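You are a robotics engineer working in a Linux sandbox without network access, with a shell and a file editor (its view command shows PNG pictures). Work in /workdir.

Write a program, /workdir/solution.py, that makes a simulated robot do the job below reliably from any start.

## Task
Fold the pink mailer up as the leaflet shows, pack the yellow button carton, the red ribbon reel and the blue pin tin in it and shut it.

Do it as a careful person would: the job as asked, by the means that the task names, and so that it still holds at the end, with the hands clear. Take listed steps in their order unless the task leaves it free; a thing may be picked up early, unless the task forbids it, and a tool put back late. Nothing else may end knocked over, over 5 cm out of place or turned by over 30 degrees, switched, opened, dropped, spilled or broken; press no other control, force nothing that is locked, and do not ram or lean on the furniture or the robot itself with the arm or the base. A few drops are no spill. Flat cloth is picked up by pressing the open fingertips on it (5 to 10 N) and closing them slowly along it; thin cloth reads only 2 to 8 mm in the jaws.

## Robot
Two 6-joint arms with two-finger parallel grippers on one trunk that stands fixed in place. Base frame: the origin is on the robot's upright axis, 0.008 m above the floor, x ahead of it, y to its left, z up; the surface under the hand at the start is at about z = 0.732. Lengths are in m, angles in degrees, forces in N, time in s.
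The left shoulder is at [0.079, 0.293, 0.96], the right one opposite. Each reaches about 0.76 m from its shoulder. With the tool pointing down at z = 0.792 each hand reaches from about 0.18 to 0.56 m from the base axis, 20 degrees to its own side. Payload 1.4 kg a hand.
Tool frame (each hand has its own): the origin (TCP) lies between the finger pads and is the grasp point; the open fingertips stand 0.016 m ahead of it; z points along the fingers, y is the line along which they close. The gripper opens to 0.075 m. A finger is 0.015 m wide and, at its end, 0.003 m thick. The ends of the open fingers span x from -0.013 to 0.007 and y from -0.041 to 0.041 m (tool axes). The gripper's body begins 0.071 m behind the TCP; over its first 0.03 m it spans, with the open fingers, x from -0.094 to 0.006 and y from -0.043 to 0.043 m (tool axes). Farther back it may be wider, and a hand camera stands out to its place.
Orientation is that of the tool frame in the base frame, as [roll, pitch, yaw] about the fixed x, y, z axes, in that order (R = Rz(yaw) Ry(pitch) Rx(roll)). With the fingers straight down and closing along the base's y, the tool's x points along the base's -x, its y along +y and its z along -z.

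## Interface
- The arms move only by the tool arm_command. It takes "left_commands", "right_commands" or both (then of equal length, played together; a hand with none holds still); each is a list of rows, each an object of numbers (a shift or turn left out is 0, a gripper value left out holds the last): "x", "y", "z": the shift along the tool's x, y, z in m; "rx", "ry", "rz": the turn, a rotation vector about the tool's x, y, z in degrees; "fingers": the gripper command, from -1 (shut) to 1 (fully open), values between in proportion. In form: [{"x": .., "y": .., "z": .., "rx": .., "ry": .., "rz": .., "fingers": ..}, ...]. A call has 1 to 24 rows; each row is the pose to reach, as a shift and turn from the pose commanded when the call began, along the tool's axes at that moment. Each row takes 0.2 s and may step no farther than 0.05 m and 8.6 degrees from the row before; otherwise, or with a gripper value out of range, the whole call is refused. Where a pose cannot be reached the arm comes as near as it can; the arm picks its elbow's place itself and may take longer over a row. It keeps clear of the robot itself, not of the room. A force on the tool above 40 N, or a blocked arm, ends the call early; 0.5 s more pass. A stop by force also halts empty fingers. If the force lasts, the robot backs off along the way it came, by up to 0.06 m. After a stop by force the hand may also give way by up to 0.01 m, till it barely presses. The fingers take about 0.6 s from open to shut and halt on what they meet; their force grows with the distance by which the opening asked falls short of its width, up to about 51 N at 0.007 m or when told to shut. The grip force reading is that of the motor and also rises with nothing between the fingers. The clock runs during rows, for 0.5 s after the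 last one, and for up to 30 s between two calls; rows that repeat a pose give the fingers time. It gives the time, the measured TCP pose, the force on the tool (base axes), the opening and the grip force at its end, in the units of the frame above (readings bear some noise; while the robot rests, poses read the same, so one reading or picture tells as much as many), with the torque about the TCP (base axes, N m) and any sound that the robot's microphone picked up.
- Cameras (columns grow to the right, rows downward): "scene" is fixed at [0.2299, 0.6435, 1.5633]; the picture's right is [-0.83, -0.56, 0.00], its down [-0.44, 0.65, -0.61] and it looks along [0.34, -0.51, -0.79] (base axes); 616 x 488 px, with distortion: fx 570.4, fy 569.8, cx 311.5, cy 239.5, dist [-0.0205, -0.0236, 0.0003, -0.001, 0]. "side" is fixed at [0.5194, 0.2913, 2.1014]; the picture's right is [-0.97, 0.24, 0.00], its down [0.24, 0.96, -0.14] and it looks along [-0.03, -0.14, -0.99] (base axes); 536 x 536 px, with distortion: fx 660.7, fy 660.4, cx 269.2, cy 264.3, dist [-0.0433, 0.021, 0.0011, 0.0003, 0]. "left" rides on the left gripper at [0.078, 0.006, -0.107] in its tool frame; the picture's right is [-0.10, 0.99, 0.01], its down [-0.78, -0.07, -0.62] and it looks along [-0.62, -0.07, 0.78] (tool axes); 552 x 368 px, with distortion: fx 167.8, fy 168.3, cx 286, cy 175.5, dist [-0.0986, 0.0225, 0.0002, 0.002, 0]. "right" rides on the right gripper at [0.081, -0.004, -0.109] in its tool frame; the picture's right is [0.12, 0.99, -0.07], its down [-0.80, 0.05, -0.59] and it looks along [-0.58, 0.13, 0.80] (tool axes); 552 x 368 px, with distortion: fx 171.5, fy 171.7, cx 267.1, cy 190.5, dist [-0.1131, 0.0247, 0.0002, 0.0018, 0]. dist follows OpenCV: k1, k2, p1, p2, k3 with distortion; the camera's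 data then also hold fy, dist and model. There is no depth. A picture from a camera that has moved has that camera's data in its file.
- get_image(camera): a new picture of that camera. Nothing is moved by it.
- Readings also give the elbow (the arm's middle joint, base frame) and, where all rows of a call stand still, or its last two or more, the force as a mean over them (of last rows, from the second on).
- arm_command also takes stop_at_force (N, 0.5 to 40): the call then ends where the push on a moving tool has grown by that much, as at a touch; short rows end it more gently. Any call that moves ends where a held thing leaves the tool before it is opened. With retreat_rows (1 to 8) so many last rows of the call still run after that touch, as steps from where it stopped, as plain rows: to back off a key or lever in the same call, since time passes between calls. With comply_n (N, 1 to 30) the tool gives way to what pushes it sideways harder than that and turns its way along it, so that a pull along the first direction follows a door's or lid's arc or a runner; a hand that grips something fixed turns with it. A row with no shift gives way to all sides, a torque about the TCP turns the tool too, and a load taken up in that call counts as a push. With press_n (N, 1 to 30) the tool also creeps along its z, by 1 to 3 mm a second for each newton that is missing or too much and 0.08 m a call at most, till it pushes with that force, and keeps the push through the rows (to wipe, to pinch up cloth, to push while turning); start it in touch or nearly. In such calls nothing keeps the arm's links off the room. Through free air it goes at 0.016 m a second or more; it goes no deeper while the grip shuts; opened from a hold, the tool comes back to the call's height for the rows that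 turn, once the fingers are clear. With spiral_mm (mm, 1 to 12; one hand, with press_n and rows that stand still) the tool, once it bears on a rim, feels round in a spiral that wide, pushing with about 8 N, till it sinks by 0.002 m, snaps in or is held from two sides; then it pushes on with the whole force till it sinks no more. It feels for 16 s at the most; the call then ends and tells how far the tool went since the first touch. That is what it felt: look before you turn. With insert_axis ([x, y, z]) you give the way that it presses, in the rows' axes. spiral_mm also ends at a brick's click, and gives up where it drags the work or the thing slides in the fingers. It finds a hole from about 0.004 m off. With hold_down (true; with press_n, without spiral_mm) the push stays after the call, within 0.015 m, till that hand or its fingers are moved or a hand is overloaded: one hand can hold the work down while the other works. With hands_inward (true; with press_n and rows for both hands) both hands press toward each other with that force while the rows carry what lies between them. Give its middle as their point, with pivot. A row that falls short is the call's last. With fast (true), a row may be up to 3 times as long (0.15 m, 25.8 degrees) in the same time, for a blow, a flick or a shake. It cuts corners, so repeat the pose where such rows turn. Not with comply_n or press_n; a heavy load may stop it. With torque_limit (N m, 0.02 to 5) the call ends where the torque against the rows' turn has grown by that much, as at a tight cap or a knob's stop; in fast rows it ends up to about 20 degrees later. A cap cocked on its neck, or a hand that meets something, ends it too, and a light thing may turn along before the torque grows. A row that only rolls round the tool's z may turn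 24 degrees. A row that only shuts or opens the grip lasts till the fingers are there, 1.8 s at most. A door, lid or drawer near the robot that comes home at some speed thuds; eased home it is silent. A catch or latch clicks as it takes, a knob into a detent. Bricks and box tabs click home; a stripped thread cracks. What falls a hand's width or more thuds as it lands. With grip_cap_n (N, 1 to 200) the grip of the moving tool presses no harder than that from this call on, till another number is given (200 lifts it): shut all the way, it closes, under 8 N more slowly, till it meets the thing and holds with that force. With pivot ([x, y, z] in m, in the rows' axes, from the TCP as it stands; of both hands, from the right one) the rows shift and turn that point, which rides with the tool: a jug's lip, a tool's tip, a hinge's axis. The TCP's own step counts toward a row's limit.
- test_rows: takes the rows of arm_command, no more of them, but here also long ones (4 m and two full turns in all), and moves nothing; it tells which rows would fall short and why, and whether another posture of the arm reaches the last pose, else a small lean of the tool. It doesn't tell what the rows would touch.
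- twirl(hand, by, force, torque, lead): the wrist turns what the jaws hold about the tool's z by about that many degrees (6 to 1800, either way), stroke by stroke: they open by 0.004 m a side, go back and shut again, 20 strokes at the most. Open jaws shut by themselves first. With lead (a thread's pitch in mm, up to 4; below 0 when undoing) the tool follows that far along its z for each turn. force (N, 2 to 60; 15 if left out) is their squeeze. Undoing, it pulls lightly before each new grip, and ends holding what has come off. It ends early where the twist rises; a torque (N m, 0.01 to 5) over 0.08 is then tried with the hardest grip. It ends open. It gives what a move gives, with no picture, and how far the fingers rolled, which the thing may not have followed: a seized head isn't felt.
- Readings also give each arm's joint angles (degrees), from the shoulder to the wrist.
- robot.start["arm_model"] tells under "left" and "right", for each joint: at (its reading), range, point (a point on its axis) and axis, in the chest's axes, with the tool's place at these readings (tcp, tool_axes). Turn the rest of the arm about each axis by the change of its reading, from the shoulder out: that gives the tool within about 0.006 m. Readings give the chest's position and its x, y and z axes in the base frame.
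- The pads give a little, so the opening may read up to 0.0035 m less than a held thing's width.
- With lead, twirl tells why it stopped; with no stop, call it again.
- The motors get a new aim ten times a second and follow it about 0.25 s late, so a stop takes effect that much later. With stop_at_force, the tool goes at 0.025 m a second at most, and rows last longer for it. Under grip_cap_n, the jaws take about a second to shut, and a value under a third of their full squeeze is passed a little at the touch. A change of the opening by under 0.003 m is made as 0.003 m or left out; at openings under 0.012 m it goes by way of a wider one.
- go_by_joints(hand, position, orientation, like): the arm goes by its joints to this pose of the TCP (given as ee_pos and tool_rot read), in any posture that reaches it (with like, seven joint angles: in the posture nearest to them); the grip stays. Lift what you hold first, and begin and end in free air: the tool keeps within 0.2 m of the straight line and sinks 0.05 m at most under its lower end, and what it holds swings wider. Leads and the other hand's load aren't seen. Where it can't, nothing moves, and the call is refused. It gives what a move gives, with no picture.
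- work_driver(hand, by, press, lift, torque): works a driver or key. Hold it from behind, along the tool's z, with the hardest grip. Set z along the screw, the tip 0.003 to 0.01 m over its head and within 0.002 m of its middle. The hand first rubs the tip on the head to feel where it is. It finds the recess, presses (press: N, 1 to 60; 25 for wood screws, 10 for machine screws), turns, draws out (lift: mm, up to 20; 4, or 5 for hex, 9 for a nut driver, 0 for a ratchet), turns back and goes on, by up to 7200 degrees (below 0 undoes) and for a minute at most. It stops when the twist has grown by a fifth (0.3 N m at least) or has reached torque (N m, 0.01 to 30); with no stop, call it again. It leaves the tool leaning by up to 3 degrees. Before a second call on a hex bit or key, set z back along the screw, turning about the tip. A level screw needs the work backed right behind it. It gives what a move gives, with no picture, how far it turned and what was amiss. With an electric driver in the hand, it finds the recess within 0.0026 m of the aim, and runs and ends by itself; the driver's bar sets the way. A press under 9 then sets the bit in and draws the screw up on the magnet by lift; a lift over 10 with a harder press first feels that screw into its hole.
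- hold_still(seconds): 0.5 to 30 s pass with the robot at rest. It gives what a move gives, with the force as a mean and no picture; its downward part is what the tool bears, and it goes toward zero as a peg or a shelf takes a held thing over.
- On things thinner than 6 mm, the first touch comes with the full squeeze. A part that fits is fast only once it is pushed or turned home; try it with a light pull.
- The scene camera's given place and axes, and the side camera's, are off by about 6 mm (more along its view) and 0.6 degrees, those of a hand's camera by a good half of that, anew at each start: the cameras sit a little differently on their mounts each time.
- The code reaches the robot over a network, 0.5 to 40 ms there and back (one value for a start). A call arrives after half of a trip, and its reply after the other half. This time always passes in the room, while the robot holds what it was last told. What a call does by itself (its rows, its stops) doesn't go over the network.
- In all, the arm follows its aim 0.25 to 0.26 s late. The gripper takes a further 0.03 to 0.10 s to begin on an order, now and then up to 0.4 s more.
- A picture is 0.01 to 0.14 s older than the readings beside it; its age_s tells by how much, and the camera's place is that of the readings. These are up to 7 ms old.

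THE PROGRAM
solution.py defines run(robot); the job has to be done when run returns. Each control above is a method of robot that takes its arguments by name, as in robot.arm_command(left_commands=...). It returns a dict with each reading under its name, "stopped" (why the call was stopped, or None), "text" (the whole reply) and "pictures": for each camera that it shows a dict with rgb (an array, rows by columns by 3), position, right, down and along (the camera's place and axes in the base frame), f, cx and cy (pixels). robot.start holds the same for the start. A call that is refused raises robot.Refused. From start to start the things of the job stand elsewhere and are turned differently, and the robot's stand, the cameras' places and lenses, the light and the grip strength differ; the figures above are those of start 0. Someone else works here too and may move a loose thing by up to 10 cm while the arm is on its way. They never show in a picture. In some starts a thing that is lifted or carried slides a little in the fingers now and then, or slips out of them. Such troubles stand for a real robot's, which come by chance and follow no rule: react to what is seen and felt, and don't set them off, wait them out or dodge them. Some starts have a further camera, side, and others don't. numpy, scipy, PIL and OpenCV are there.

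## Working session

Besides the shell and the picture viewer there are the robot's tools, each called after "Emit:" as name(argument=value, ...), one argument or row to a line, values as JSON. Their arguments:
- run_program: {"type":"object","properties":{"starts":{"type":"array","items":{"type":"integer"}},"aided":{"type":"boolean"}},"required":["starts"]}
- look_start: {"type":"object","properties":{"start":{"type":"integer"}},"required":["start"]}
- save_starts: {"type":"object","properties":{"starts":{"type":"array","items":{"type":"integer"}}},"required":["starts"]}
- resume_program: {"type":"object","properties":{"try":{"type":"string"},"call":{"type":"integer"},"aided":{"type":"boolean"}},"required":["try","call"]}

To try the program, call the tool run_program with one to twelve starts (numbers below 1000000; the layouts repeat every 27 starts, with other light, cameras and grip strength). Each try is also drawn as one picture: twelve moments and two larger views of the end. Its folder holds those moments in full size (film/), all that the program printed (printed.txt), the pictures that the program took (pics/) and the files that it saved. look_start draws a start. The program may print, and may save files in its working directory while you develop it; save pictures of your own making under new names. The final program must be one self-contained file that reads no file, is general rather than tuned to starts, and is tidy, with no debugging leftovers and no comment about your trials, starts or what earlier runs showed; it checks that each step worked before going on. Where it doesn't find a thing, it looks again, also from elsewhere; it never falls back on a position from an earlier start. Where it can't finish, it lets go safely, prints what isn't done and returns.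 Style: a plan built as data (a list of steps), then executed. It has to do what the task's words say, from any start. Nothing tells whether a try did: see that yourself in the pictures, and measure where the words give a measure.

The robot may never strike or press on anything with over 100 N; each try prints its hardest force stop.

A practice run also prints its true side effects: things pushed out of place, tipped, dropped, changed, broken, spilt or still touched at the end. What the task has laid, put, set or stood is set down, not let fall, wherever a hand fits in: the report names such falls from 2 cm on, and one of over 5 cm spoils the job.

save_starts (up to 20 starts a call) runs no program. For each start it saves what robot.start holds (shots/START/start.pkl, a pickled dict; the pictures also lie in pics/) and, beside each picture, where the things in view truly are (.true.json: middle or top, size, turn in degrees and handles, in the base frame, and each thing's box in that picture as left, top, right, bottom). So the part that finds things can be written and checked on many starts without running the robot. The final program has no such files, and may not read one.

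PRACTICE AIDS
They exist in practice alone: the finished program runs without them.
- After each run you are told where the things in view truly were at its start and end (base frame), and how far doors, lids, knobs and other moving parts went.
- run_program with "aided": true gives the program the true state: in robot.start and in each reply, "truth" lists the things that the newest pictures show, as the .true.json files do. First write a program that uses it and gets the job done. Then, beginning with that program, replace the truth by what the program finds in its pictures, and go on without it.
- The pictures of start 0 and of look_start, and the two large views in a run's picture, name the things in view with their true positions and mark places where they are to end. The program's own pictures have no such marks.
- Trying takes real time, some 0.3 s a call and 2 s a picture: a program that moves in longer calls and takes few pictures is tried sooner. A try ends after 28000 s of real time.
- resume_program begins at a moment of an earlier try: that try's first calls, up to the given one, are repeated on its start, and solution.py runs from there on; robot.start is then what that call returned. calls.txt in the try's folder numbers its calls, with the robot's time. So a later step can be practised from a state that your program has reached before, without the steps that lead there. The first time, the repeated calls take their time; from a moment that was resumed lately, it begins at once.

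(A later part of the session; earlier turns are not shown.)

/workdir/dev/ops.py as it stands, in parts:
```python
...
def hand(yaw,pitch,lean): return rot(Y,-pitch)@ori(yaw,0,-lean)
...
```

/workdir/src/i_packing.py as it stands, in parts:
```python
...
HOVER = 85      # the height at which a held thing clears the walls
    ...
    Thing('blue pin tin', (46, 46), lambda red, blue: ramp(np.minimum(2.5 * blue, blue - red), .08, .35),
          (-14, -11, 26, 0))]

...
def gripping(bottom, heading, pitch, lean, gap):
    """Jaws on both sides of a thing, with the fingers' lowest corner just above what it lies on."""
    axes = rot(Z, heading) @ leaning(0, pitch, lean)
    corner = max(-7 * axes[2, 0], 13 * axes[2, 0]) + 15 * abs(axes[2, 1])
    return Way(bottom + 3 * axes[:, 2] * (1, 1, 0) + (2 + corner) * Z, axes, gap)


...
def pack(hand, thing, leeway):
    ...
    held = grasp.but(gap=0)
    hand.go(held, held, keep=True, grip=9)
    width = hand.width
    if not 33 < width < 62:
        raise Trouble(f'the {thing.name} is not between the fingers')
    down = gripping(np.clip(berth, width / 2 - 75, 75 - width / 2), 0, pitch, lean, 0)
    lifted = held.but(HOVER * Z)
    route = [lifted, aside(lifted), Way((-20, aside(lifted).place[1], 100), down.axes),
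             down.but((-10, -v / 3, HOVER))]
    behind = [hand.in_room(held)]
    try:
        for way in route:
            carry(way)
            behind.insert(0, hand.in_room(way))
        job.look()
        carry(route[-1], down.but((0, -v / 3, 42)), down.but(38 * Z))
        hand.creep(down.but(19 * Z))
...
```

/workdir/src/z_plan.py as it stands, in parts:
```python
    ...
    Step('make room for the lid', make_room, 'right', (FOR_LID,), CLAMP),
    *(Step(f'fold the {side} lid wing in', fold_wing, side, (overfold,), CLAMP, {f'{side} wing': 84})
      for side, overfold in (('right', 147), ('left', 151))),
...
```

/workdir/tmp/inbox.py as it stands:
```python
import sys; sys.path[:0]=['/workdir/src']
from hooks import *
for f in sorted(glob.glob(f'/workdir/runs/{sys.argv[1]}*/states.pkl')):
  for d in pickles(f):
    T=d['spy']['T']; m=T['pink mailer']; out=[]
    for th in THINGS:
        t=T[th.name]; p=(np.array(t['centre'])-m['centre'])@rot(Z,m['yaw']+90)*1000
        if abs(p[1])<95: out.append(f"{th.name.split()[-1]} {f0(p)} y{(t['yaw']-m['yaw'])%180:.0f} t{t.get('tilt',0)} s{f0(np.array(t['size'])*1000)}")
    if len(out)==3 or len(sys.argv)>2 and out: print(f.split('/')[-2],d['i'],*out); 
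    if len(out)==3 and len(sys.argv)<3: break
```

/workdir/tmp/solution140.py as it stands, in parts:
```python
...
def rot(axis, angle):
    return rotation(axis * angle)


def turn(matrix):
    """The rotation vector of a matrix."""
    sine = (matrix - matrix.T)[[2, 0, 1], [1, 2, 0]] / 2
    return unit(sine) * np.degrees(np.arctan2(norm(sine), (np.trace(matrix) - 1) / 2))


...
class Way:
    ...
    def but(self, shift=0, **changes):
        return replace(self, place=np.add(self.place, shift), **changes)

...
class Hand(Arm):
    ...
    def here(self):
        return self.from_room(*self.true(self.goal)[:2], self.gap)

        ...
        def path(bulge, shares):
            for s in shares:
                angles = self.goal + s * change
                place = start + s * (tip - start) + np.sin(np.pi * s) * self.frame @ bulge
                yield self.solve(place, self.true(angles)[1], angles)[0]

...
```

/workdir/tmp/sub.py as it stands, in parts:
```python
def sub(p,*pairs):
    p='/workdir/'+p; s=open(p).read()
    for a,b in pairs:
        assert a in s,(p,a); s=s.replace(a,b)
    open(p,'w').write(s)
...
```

View /workdir/tmp/end140.png

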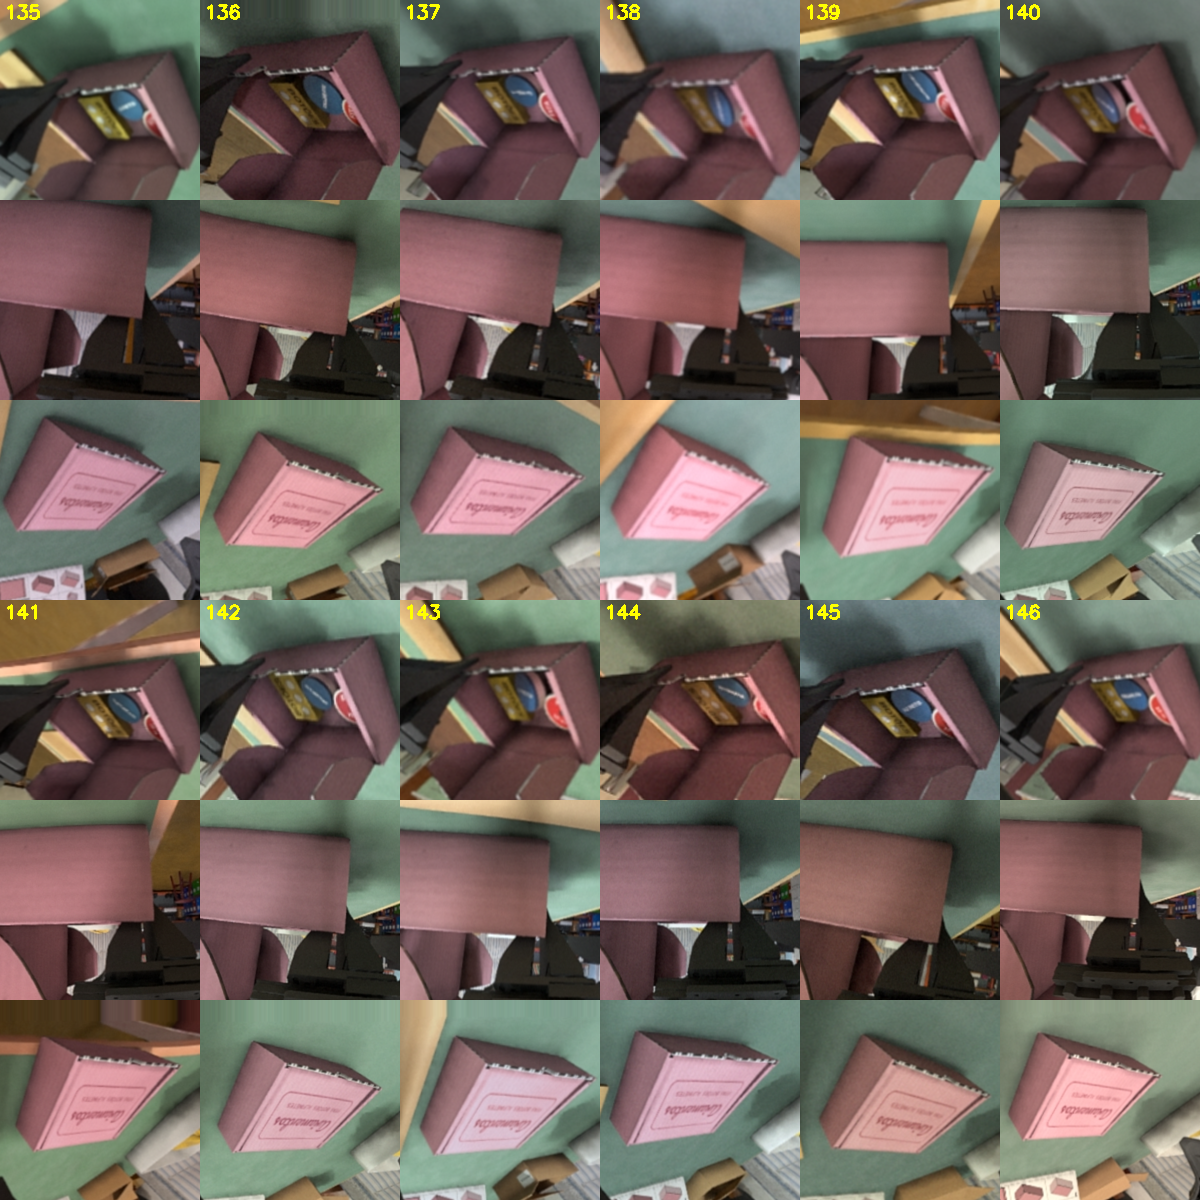

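```bash
cd /workdir; cat stub.sh; ./stub.sh "tries=4"; cat solution.py; cat lg.sh mv.sh callno.sh
```

```text
#!/bin/bash
# stub.sh ARGS: solution.py becomes the development stub
printf "import sys; sys.path[:0]=['/workdir/src']\nimport hooks\ndef run(robot): hooks.main(robot,$1)\n" > /workdir/solution.py
import sys; sys.path[:0]=['/workdir/src']
import hooks
def run(robot): hooks.main(robot,tries=4)
#!/bin/bash
# lg.sh RUN: failures and the fold results in short
cd /workdir; for d in runs/$1*; do echo "== $d $(grep -E '\] .* ok' $d/log.txt | sed -E 's/^#[0-9]+ [0-9]+s \[([0-9]+)\].* ok [-0-9,]+/\1:/' | grep = | tr '\n' ' ')"; grep -E 'FAIL|EXTRA|CRASH|Error' $d/log.txt | grep -v "'heard': 'click" | sed 's/the \(left\|right\) hand is caught on something/caught/; s/Trouble//' | cut -c1-${2:-170}; done; date +%H:%M
#!/bin/bash
# mv.sh RUN from to
awk -v a=$2 -v b=$3 '{n=substr($1,2)+0; if(n>=a&&n<=b) print}' $(ls -d /workdir/runs/$1 2>/dev/null || ls -d /workdir/runs/$1*)/moves.txt | sed 's/-0\b/0/g' | cut -c1-${4:-140}
#!/bin/bash
# callno.sh run step : the call number at which that step ended well
cd /workdir; python3 - "$@" <<'PY'
import sys; sys.path[:0]=['/workdir/src']
import hooks
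for run in sys.argv[2:]:
    C=[l.split() for l in open(f'runs/{run}/calls.txt') if l.split() and l.split()[0].isdigit()]
    for d in hooks.pickles(f'runs/{run}/states.pkl'):
        if d['i']==int(sys.argv[1])+1: print(run,'n',d['spy']['n'],'clock',d['clock'],[' '.join(c[:2]+c[3:4]) for c in C if abs(int(c[0])-d['spy']['n'])<2],'of',C[-1][0])
PY
```

Emit:
run_program(
  starts=[140,146,143],
  aided=true,
)

```text
start 140: the program ran to its end; ended at 1035 s after 1380 calls; force stops 0; side effects: none; picture: runs/141_start140/film.png
truly, at the start (base frame, m): pink mailer middle [0.387, 0.133, 0.736], turned -100.0 degrees; yellow button carton middle [0.31, -0.183, 0.751], turned -65.0 degrees; pink mailer inside top [0.391, 0.132, 0.737], turned -100.0 degrees; red ribbon reel middle [0.465, -0.143, 0.752], turned 70.0 degrees; blue pin tin middle [0.367, -0.157, 0.75], turned 99.0 degrees; pink mailer front wall middle [0.299, 0.149, 0.736], turned to 0.0 degrees (shut 90.0, open 0.0); pink mailer right front ear middle [0.279, 0.035, 0.736], turned to -0.0 degrees (shut 90.0, open 0.0); pink mailer right outer wall middle [0.365, 0.01, 0.736], turned to -0.0 degrees (shut 90.0, open 0.0); pink mailer right inner wall middle [0.353, -0.058, 0.736], turned to 0.0 degrees (shut 90.0, open 0.0); notions board middle [0.382, -0.157, 0.739], turned 110.0 degrees; pink mailer right wall top middle [0.359, -0.024, 0.736], turned to 0.0 degrees (shut 90.0, open 0.0); pink mailer left front ear middle [0.321, 0.263, 0.736], turned to -0.0 degrees (shut 90.0, open 0.0); pink mailer back wall middle [0.477, 0.117, 0.736], turned to -0.0 degrees (shut 90.0, open 0.0); pink mailer left outer wall middle [0.41, 0.256, 0.736], turned to -0.0 degrees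 (shut 90.0, open 0.0); pink mailer right back ear middle [0.454, 0.003, 0.736], turned to 0.0 degrees (shut 90.0, open 0.0); pink mailer left wall top middle [0.416, 0.29, 0.736], turned to 0.0 degrees (shut 90.0, open 0.0)
truly, at the end (base frame, m): pink mailer right wall top middle [0.362, -0.059, 0.799], turned to 92.7 degrees (shut 90.0, open 0.0); notions board middle [0.382, -0.157, 0.739], turned 110.0 degrees; pink mailer left wall top middle [0.371, 0.121, 0.799], turned to 91.9 degrees (shut 90.0, open 0.0); pink mailer right outer wall middle [0.362, -0.062, 0.768], turned to 89.6 degrees (shut 90.0, open 0.0); pink mailer right lid wing middle [0.364, -0.051, 0.773], turned to 89.0 degrees (shut 90.0, open 0.0); pink mailer right inner wall middle [0.362, -0.055, 0.767], turned to 86.6 degrees (shut 90.0, open 0.0); pink mailer left outer wall middle [0.371, 0.124, 0.768], turned to 89.6 degrees (shut 90.0, open 0.0); pink mailer left lid wing middle [0.371, 0.113, 0.773], turned to 89.0 degrees (shut 90.0, open 0.0); pink mailer left inner wall middle [0.371, 0.117, 0.768], turned to 87.5 degrees (shut 90.0, open 0.0); pink mailer lid middle [0.367, 0.031, 0.796], turned to 91.5 degrees (shut 90.0, open 0.0); pink mailer back wall middle [0.425, 0.028, 0.767], turned to 90.8 degrees (shut 90.0, open 0.0); pink mailer tuck flap middle [0.31, 0.034, 0.766], turned to 88.1 degrees (shut 90.0, open 0.0); pink mailer front wall middle [0.307, 0.034, 0.767], turned to 89.4 degrees (shut 90.0, open 0.0); small yellow t-shirt middle [0.443, 0.628, 0.769], its own corners (two of the hem, then the upper outer ends) [[0.41, 0.619, 0.747], [0.435, 0.611, 0.74], [0.495, 0.538, 0.74], [0.422, 0.73, 0.74]], the middle of its top edge [0.488, 0.642, 0.74], 21% lying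 open; washing tub middle [0.442, 0.63, 0.779], turned -94.0 degrees; open mailing box middle [0.752, 0.46, 0.796], turned 145.0 degrees
truly, parts that move: pink mailer front wall turns from 90 (shut) to 0 (open) degrees: 0 at the start, 0 to 139.3 on the way, 89.4 at the end; pink mailer right front ear turns from 90 (shut) to 0 (open) degrees: -0 at the start, -9.3 to 149.5 on the way, 89.5 at the end; pink mailer right outer wall turns from 90 (shut) to 0 (open) degrees: -0 at the start, -0 to 90.5 on the way, 89.6 at the end; pink mailer right inner wall turns from 90 (shut) to 0 (open) degrees: 0 at the start, 0 to 105.1 on the way, 86.6 at the end; pink mailer right wall top turns from 90 (shut) to 0 (open) degrees: 0 at the start, 0 to 94 on the way, 92.7 at the end; pink mailer left front ear turns from 90 (shut) to 0 (open) degrees: -0 at the start, -9.3 to 147.6 on the way, 89.5 at the end; pink mailer back wall turns from 90 (shut) to 0 (open) degrees: -0 at the start, -0 to 142.8 on the way, 90.8 at the end; pink mailer left outer wall turns from 90 (shut) to 0 (open) degrees: -0 at the start, -0 to 90.5 on the way, 89.6 at the end
pack the yellow button carton: right hand would fall short: row 18, 19, 20, 21, 22 (row 18: joint 6 at its end (1 is at the shoulder); short by 0.012 m and 163.0 degrees; another posture of the arm reaches the last pose)
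pack the yellow button carton: right hand would fall short: row 18, 19, 20, 21, 22 (row 18: joint 6 at its end (1 is at the shoulder); short by 0.012 m and 163.0 degrees; another posture of the arm reaches the last pose)
pack the yellow button carton: the yellow button carton is not where it belongs

start 146: the program ran to its end; ended at 953 s after 1288 calls; force stops 0; side effects: none; picture: runs/141_start146/film.png
truly, at the start (base frame, m): pink mailer middle [0.331, 0.151, 0.733], turned -91.0 degrees; yellow button carton middle [0.486, -0.178, 0.748], turned -176.0 degrees; pink mailer inside top [0.335, 0.151, 0.735], turned -91.0 degrees; red ribbon reel middle [0.299, -0.206, 0.749], turned 64.0 degrees; blue pin tin middle [0.389, -0.201, 0.748], turned -76.0 degrees; pink mailer right outer wall middle [0.329, 0.026, 0.733], turned to -0.0 degrees (shut 90.0, open 0.0); pink mailer right front ear middle [0.24, 0.036, 0.733], turned to -0.0 degrees (shut 90.0, open 0.0); pink mailer right wall top middle [0.329, -0.008, 0.733], turned to 0.0 degrees (shut 90.0, open 0.0); pink mailer front wall middle [0.24, 0.152, 0.733], turned to 0.0 degrees (shut 90.0, open 0.0); pink mailer right back ear middle [0.419, 0.034, 0.733], turned to 0.0 degrees (shut 90.0, open 0.0); pink mailer right inner wall middle [0.329, -0.043, 0.733], turned to 0.0 degrees (shut 90.0, open 0.0); pink mailer back wall middle [0.421, 0.151, 0.733], turned to -0.0 degrees (shut 90.0, open 0.0); notions board middle [0.39, -0.192, 0.736], turned -91.0 degrees; pink mailer left outer wall middle [0.332, 0.276, 0.733], turned to -0.0 degrees (shut 90.0, open 0.0); pink mailer left front ear middle [0.243, 0.268, 0.733], turned to -0.0 degrees (shut 90.0, open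 0.0); pink mailer right lid wing middle [0.51, 0.044, 0.733], turned to 0.0 degrees (shut 90.0, open 0.0)
truly, at the end (base frame, m): pink mailer right wall top middle [0.359, -0.092, 0.796], turned to 92.7 degrees (shut 90.0, open 0.0); notions board middle [0.39, -0.188, 0.736], turned -90.0 degrees; pink mailer left wall top middle [0.377, 0.088, 0.796], turned to 93.1 degrees (shut 90.0, open 0.0); pink mailer right outer wall middle [0.359, -0.095, 0.765], turned to 89.6 degrees (shut 90.0, open 0.0); pink mailer right lid wing middle [0.361, -0.084, 0.77], turned to 89.0 degrees (shut 90.0, open 0.0); pink mailer right inner wall middle [0.36, -0.088, 0.765], turned to 86.6 degrees (shut 90.0, open 0.0); pink mailer left outer wall middle [0.377, 0.091, 0.765], turned to 89.6 degrees (shut 90.0, open 0.0); pink mailer left lid wing middle [0.377, 0.08, 0.77], turned to 89.0 degrees (shut 90.0, open 0.0); pink mailer left inner wall middle [0.377, 0.084, 0.765], turned to 86.2 degrees (shut 90.0, open 0.0); pink mailer lid middle [0.369, -0.002, 0.794], turned to 91.3 degrees (shut 90.0, open 0.0); pink mailer back wall middle [0.426, -0.008, 0.765], turned to 91.0 degrees (shut 90.0, open 0.0); pink mailer tuck flap middle [0.312, 0.004, 0.763], turned to 88.3 degrees (shut 90.0, open 0.0); pink mailer front wall middle [0.309, 0.004, 0.764], turned to 89.3 degrees (shut 90.0, open 0.0); mailer leaflet middle [0.772, 0.076, 0.864], turned -89.0 degrees; open mailing box middle [0.724, 0.479, 0.794], turned -123.0 degrees; small yellow t-shirt middle [0.419, 0.638, 0.766], its own corners (two of the hem, then the upper outer ends) [[0.386, 0.63, 0.744], [0.411, 0.621, 0.737], [0.47, 0.548, 0.737], [0.4, 0.74, 0.737]], the middle of its top edge [0.464, 0.652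, 0.737], 21% lying open
truly, parts that move: pink mailer right outer wall turns from 90 (shut) to 0 (open) degrees: -0 at the start, -0 to 90.5 on the way, 89.6 at the end; pink mailer right front ear turns from 90 (shut) to 0 (open) degrees: -0 at the start, -18.1 to 148.8 on the way, 89.5 at the end; pink mailer right wall top turns from 90 (shut) to 0 (open) degrees: 0 at the start, 0 to 98.4 on the way, 92.7 at the end; pink mailer front wall turns from 90 (shut) to 0 (open) degrees: 0 at the start, 0 to 143 on the way, 89.3 at the end; pink mailer right back ear turns from 90 (shut) to 0 (open) degrees: 0 at the start, -20.6 to 146.3 on the way, 89.5 at the end; pink mailer right inner wall turns from 90 (shut) to 0 (open) degrees: 0 at the start, 0 to 106.4 on the way, 86.6 at the end; pink mailer back wall turns from 90 (shut) to 0 (open) degrees: -0 at the start, -0 to 145 on the way, 91 at the end; pink mailer left outer wall turns from 90 (shut) to 0 (open) degrees: -0 at the start, -0 to 90.4 on the way, 89.6 at the end

start 143: the program ran to its end; ended at 1051 s after 1432 calls; force stops 1, the hardest at 40 N; side effects: none; picture: runs/141_start143/film.png
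truly, at the start (base frame, m): pink mailer middle [0.358, 0.214, 0.735], turned -111.0 degrees; yellow button carton middle [0.476, -0.058, 0.749], turned 56.0 degrees; pink mailer inside top [0.362, 0.212, 0.736], turned -111.0 degrees; red ribbon reel middle [0.314, -0.066, 0.75], turned 148.0 degrees; blue pin tin middle [0.384, -0.085, 0.749], turned 109.0 degrees; notions board middle [0.389, -0.067, 0.737], turned -87.0 degrees; pink mailer right inner wall middle [0.288, 0.033, 0.735], turned to 0.0 degrees (shut 90.0, open 0.0); pink mailer front wall middle [0.274, 0.247, 0.735], turned to 0.0 degrees (shut 90.0, open 0.0); pink mailer right wall top middle [0.3, 0.065, 0.735], turned to 0.0 degrees (shut 90.0, open 0.0); pink mailer right back ear middle [0.399, 0.073, 0.735], turned to 0.0 degrees (shut 90.0, open 0.0); pink mailer left front ear middle [0.317, 0.355, 0.735], turned to -0.0 degrees (shut 90.0, open 0.0); pink mailer right front ear middle [0.233, 0.138, 0.735], turned to -0.0 degrees (shut 90.0, open 0.0); pink mailer left outer wall middle [0.404, 0.33, 0.735], turned to -0.0 degrees (shut 90.0, open 0.0); pink mailer right outer wall middle [0.313, 0.097, 0.735], turned to -0.0 degrees (shut 90.0, open 0.0); pink mailer back wall middle [0.443, 0.181, 0.735], turned to -0.0 degrees (shut 90.0, open 0.0); pink mailer left wall top middle [0.416, 0.363, 0.735], turned to 0.0 degrees (shut 90.0, open 0.0)
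truly, at the end (base frame, m): pink mailer middle [0.379, 0.09, 0.735], turned -88.0 degrees; pink mailer right wall top middle [0.382, 0.0, 0.798], turned to 90.0 degrees (shut 90.0, open 0.0); pink mailer left wall top middle [0.376, 0.18, 0.798], turned to 91.6 degrees (shut 90.0, open 0.0); notions board middle [0.389, -0.067, 0.737], turned -87.0 degrees; pink mailer right outer wall middle [0.382, -0.003, 0.766], turned to 89.6 degrees (shut 90.0, open 0.0); pink mailer right lid wing middle [0.382, 0.008, 0.772], turned to 89.1 degrees (shut 90.0, open 0.0); pink mailer right inner wall middle [0.382, 0.004, 0.767], turned to 89.3 degrees (shut 90.0, open 0.0); pink mailer left outer wall middle [0.376, 0.184, 0.766], turned to 89.6 degrees (shut 90.0, open 0.0); pink mailer left lid wing middle [0.378, 0.172, 0.772], turned to 91.1 degrees (shut 90.0, open 0.0); pink mailer left inner wall middle [0.377, 0.177, 0.767], turned to 87.8 degrees (shut 90.0, open 0.0); pink mailer lid middle [0.38, 0.09, 0.795], turned to 91.5 degrees (shut 90.0, open 0.0); pink mailer back wall middle [0.438, 0.092, 0.766], turned to 90.8 degrees (shut 90.0, open 0.0); pink mailer tuck flap middle [0.323, 0.089, 0.765], turned to 88.1 degrees (shut 90.0, open 0.0); pink mailer front wall middle [0.32, 0.088, 0.766], turned to 89.4 degrees (shut 90.0, open 0.0); open mailing box middle [0.617, 0.536, 0.795], turned 15.0 degrees; mailer leaflet middle [0.769, 0.18, 0.866], turned -91.0 degrees
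truly, parts that move: pink mailer right inner wall turns from 90 (shut) to 0 (open) degrees: 0 at the start, 0 to 110.2 on the way, 89.3 at the end; pink mailer front wall turns from 90 (shut) to 0 (open) degrees: 0 at the start, 0 to 138.3 on the way, 89.4 at the end; pink mailer right wall top turns from 90 (shut) to 0 (open) degrees: 0 at the start, 0 to 91.3 on the way, 90 at the end; pink mailer right back ear turns from 90 (shut) to 0 (open) degrees: 0 at the start, -11.2 to 144.8 on the way, 89.5 at the end; pink mailer left front ear turns from 90 (shut) to 0 (open) degrees: -0 at the start, -7.1 to 145.4 on the way, 89.5 at the end; pink mailer right front ear turns from 90 (shut) to 0 (open) degrees: -0 at the start, -7.1 to 150.1 on the way, 89.5 at the end; pink mailer left outer wall turns from 90 (shut) to 0 (open) degrees: -0 at the start, -0 to 90.5 on the way, 89.6 at the end; pink mailer right outer wall turns from 90 (shut) to 0 (open) degrees: -0 at the start, -0 to 90.4 on the way, 89.6 at the end
slide the blank within reach: the blank did not slide all the way
slide the blank within reach: the blank did not slide all the way
lift the front wall off the table: stopped in row 7 (left hand): the force on the tool passed its limit at 40 N (the readings are from after the stop); the commanded pose is now the measured one
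pack the yellow button carton: the yellow button carton is not where it belongs
```

```bash
cd /workdir; cp tmp/solution140.py solution.py; ./lg.sh 141 260 | cut -c1-330; python3 tmp/inbox.py 141; python3 tmp/inbox.py 139 | cut -c1-170
```

```text
== runs/141_start140 2: front=19 3: front=82 4: front=89 5: back=30 7: front=80 back=84 Lbear=-14 8: back=71 Lbear=84 9: front=70 Lfear=86 10: Rbear=84 11: front=73 Rfear=87 12: front=90 13: Router=90 Rinner=99 Rtop=80 back=88 Rbear=90 14: Rinner=86 Rtop=93 16: Lfear=90 Louter=90 Ltop=84 Linner=96 Lbear=90 17: Ltop=92 Linner=87 
#892 622s [19] pack right FAIL OutOfReach('right hand would fall short: row 18, 19, 20, 21, 22 (row 18: joint 6 at its end (1 is at the shoulder); short by 0.012 m and 163.0 degrees['pack:205', 'go:137', 'play:47'] 385,91,3
#921 647s [19] pack right FAIL OutOfReach('right hand would fall short: row 18, 19, 20, 21, 22 (row 18: joint 6 at its end (1 is at the shoulder); short by 0.012 m and 163.0 degrees['pack:205', 'go:137', 'play:47'] 385,91,3
#989 717s [19] pack right FAIL the yellow button carton is not where it belongs 384,90,4
#1352 1000s EXTRA {'stopped in row 5 (right hand)': 'the held thing left the tool; the commanded pose is now the measured one'}
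== runs/141_start143 2: front=22 3: front=80 4: front=90 5: back=30 7: front=78 back=83 Lbear=-11 8: back=74 Lbear=84 9: front=70 Lfear=85 10: Rbear=85 11: Rfear=88 12: front=90 13: Rinner=100 Rtop=80 Rbear=90 Router=90 back=88 14: Rinner=89 Rtop=90 16: Lfear=90 Louter=90 Ltop=81 Linner=98 Lbear=90 17: Ltop=92 Linner=88 25: Rwin
#145 112s [1] slide_blank  FAIL the blank did not slide all the way 372,217,10
#171 124s [1] slide_blank  FAIL the blank did not slide all the way 373,223,20
#217 148s EXTRA {'stopped in row 7 (left hand)': 'the force on the tool passed its limit at 40 N (the readings are from after the stop); the commanded pose is now the measured one'}
#217 148s [2] lift_front left FAIL ('stopped in row 7 (left hand): the force on the tool passed its limit at 40 N (the readings are from after the stop); the commanded pose is no['lift_front:77', 'go:137', 'play:61'] 374,215,24 front=5
#1047 733s [19] pack right FAIL the yellow button carton is not where it belongs 380,155,4
#1402 1014s EXTRA {'stopped in row 1 (right hand)': 'the held thing left the tool; the commanded pose is now the measured one'}
== runs/141_start146 2: front=19 3: Rfear=-5 front=83 Lfear=-5 4: front=90 5: back=30 7: front=78 Rbear=-9 back=86 Lbear=-21 8: back=76 Lbear=86 9: front=69 Lfear=87 10: Rbear=86 11: Rfear=87 front=72 12: front=90 13: Router=90 Rfear=90 Rtop=84 Rbear=90 Rinner=96 back=88 14: Rtop=93 Rinner=86 16: Louter=90 Lfear=90 Linner=93 Lto
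16:07
141_start140 22 carton 1,-55,9 y87 t0 s71,45,16 reel 22,41,10 y149 t0 s55,55,18 tin -9,8,19 y157 t28 s48,48,15
141_start143 22 carton 3,-54,9 y88 t0 s68,43,15 reel 25,49,10 y139 t0 s53,53,18 tin -7,9,9 y168 t0 s48,48,16
141_start146 22 carton 3,-52,9 y90 t0 s69,43,15 reel 17,46,11 y103 t0 s54,54,18 tin -10,-5,10 y2 t0 s50,50,16
139_start102 22 carton 6,-54,10 y90 t0 s72,45,16 reel 22,46,10 y83 t0 s49,49,16 tin -9,6,10 y10 t0 s50,50,17
139_start106 22 carton 13,-47,9 y89 t0 s68,43,16 reel 21,39,10 y162 t0 s55,55,18 tin -9,7,19 y82 t26 s50,50,16
139_start113 22 carton 1,-52,9 y86 t0 s71,45,16 reel 16,44,10 y143 t0 s55,55,18 tin -6,6,19 y154 t29 s48,48,15
139_start114 22 carton -7,-51,10 y86 t0 s74,46,17 reel 15,44,11 y89 t0 s50,50,18 tin -12,8,19 y97 t26 s47,47,16
139_start116 22 carton 3,-50,9 y85 t0 s68,43,15 reel 23,41,10 y139 t0 s53,53,18 tin -8,-2,9 y164 t0 s48,48,16
139_start117 22 carton 7,-51,10 y90 t0 s75,47,16 reel 21,48,10 y47 t0 s52,52,16 tin -9,9,17 y150 t21 s47,47,16
139_start122 22 carton 6,-53,9 y90 t0 s72,45,15 reel 19,43,9 y156 t0 s52,52,16 tin -12,5,17 y177 t21 s49,49,15
139_start97 22 carton 9,-52,10 y89 t0 s75,47,16 reel 22,43,11 y84 t0 s49,49,18 tin -6,0,9 y17 t0 s44,44,16
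139_start98 22 carton 7,-54,9 y91 t0 s74,47,15 reel 19,46,10 y108 t0 s49,49,17 tin -10,5,9 y153 t0 s50,50,15
```

```bash
cd /workdir; sed -n 200,206p src/i_packing.py; ./mv.sh 141_start140 872 893 100; python3 tmp/inbox.py 139 all | awk '$2==21' | cut -c1-120; for r in 139_start113 141_start140; do grep -E "\[2[01]\]" runs/$r/log.txt | cut -c1-60; grep -E "pack:(22[4-9]|23[0-9])" runs/$r/moves.txt | tail -12 | sed 's/-0\b/0/g' | cut -c1-100; done
```

```text
            return f'the {thing.name} had to be moved first'
        if norm(hand.here().place - grasp.place - HOVER * Z) < 20:
            break
        approach(hand, grasp.but(HOVER * Z))
        stock = seek(hand, thing)
    hand.go(grasp.but(HOVER * Z), grasp.but(24 * Z), speed=90, spin=50)
    hand.creep(grasp)
#873 hold:20 r -55,72,118 e3,-3,4 f0,0,-1 g33 c0,0,0,-1 
#875 hold:20 r 0,190,132 e0,0,2 f0,-1,-1 g0 c0,0,0,-1 
#885 approach:145 r -98,269,99 e-1,1,1 f-1,-1,-1 g71 c-2,-1,0,-1 
#887 approach:146 r -98,270,99 e-1,1,1 f0,0,-1 g71 c-2,-1,0,-1 
#892 pack:205 r -98,269,99 e-1,1,1 f0,0,-1 g71 c-2,-1,0,-1 
139_start102 21 carton 6,-53,10 y90 t0 s72,45,16 reel 21,45,10 y83 t0 s49,49,16
139_start106 21 carton 13,-47,9 y89 t0 s68,43,16 reel 20,39,10 y162 t0 s55,55,18
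139_start113 21 carton 1,-52,9 y86 t0 s71,45,16 reel 15,45,10 y143 t0 s55,55,18
139_start114 21 carton -7,-51,10 y86 t0 s74,46,17 reel 13,43,11 y89 t0 s50,50,18
139_start116 21 carton 3,-50,9 y84 t0 s68,43,15 reel 23,40,10 y139 t0 s53,53,18
139_start117 21 carton 7,-51,10 y90 t0 s75,47,16 reel 21,47,10 y47 t0 s52,52,16
139_start122 21 carton 6,-53,9 y90 t0 s72,45,15 reel 18,43,9 y157 t0 s52,52,16
139_start97 21 carton 9,-52,10 y89 t0 s75,47,16 reel 21,43,11 y84 t0 s49,49,18
139_start98 21 carton 7,-52,9 y90 t0 s74,47,15 reel 19,46,10 y108 t0 s49,49,17
#1001 759s [20] pack right ok 398,72,2
#1053 814s [21] pack right ok 398,72,2
#939 pack:228 r 4,45,8 e0,0,0 f-1,0,1 g53 c-2,0,0,-1 
#941 pack:229 r -4,44,106 e2,-1,3 f0,0,-1 g20 c-3,-1,0,0 
#943 pack:230 r -14,-45,111 e1,0,1 f0,0,0 g0 c-3,-1,0,0 
#949 pack:232 r 1,191,129 e1,1,-1 f0,0,0 g0 c-2,1,0,0 
#991 pack:228 r 28,-50,13 e2,-2,4 f0,0,0 g64 c6,4,0,-2 
#993 pack:229 r 17,-50,109 e2,-2,5 f0,0,-1 g20 c6,3,0,-2 
#995 pack:230 r -15,-44,109 e0,1,-1 f0,0,0 g0 c6,3,0,-2 
#1001 pack:232 r 1,191,129 e1,1,-1 f0,-1,0 g0 c-2,0,0,-1 
#1043 pack:228 r -7,-16,20 e6,-5,15 f1,-1,-3 g56 c-2,1,0,-1 
#1045 pack:229 r -18,-11,104 e5,0,4 f-1,-1,-1 g20 c-2,0,0,-1 
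#1047 pack:230 r -14,-44,109 e1,1,-1 f0,0,0 g0 c-2,0,0,-1 
#1053 pack:232 r -1,191,127 e-1,1,-3 f0,0,1 g0 c-2,0,0,-1 
#1049 773s [20] pack right ok 387,93,2
#1101 823s [21] pack right ok 388,93,2
#1037 pack:226 r 26,-49,8 e0,-1,0 f0,1,1 g54 c3,0,0,-1 
#1039 pack:232 r 27,-49,9 e1,-1,0 f0,1,1 g63 c2,3,0,-1 
#1041 pack:233 r 16,-51,107 e0,-3,3 f0,0,-1 g20 c2,3,0,-1 
#1043 pack:234 r -15,-46,111 e0,-1,1 f0,1,0 g1 c2,3,0,-1 
#1049 pack:236 r -1,190,131 e-1,0,1 f0,0,0 g1 c-2,0,0,0 
#1085 pack:225 r -14,-7,27 e-2,3,-3 f0,0,1 g47 c-1,0,0,0 
#1087 pack:225 r -14,-9,22 e-1,2,-2 f-1,0,1 g47 c-1,0,0,0 
#1089 pack:226 r -10,-14,22 e3,-3,17 f1,-1,-5 g47 c-1,0,0,0 
#1091 pack:232 r -9,-14,13 e4,-3,8 f0,0,-2 g56 c-1,0,0,0 
#1093 pack:233 r -21,-13,104 e1,-2,4 f0,0,-1 g20 c-1,0,0,0 
#1095 pack:234 r -16,-44,111 e-1,1,1 f0,0,0 g0 c-1,0,0,0 
#1101 pack:236 r 0,190,131 e0,0,1 f0,0,0 g0 c-2,0,0,0 
```

```bash
cd /workdir; python3 - <<'EOF'
import sys; sys.path[:0]=['tmp']
from sub import *
if '(-14, -11, 26, 0)' in open('src/i_packing.py').read():
    sub('src/i_packing.py',("(-14, -11, 26, 0)","(-22, -9, 20, 0)"),
    ("""        if norm(hand.here().place - grasp.place - HOVER * Z) < 20:
            break
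""","""        here = hand.here()
        if norm(here.place - grasp.place - HOVER * Z) < 20 and norm(turn(here.axes @ grasp.axes.T)) < 50:
            break
"""),("down.but((-10, -v / 3, HOVER))]","down.but((max(-10, -24 - u), -v / 3, HOVER))]"))
    sub('src/z_plan.py',("CLAMP, {f'{side} wing': 84})","CLAMP, {f'{side} wing': 84}, 6)"))
EOF
diff -r src tmp/src140 -x __pycache__; python3 - <<'EOF'
import sys; sys.path[:0]=['/workdir/src']
from z_plan import *
print(norm(turn(rot(Z,180))), norm(turn(rot(Z,179.9))), norm(turn(np.diag([-1.,-1,1]))))
a=gripping(np.zeros(3),30,22,0,72).axes; b=gripping(np.zeros(3),-150,22,0,72).axes; print(norm(turn(a@b.T)), a[:,1]@b[:,1])
EOF
```

```text
diff -r -x __pycache__ src/i_packing.py tmp/src140/i_packing.py
32c32
<           (-22, -9, 20, 0))]
---
>           (-14, -11, 26, 0))]
201,202c201
<         here = hand.here()
<         if norm(here.place - grasp.place - HOVER * Z) < 20 and norm(turn(here.axes @ grasp.axes.T)) < 50:
---
>         if norm(hand.here().place - grasp.place - HOVER * Z) < 20:
218c217
<              down.but((max(-10, -24 - u), -v / 3, HOVER))]
---
>              down.but((-10, -v / 3, HOVER))]
diff -r -x __pycache__ src/z_plan.py tmp/src140/z_plan.py
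44c44
<     *(Step(f'fold the {side} lid wing in', fold_wing, side, (overfold,), CLAMP, {f'{side} wing': 84}, 6)
---
>     *(Step(f'fold the {side} lid wing in', fold_wing, side, (overfold,), CLAMP, {f'{side} wing': 84})
0.022040943147604766 179.89999989692484 0.0
0.0058591693263718315 -1.0
```

```bash
cd /workdir; sed -i 's/ and norm(turn(here.axes @ grasp.axes.T)) < 50:/ and here.axes[:, 1] @ grasp.axes[:, 1] > .6:/' src/i_packing.py; sed -n 201,203p src/i_packing.py; ./stub.sh "tries=4"
```

```text
        here = hand.here()
        if norm(here.place - grasp.place - HOVER * Z) < 20 and here.axes[:, 1] @ grasp.axes[:, 1] > .6:
            break
```

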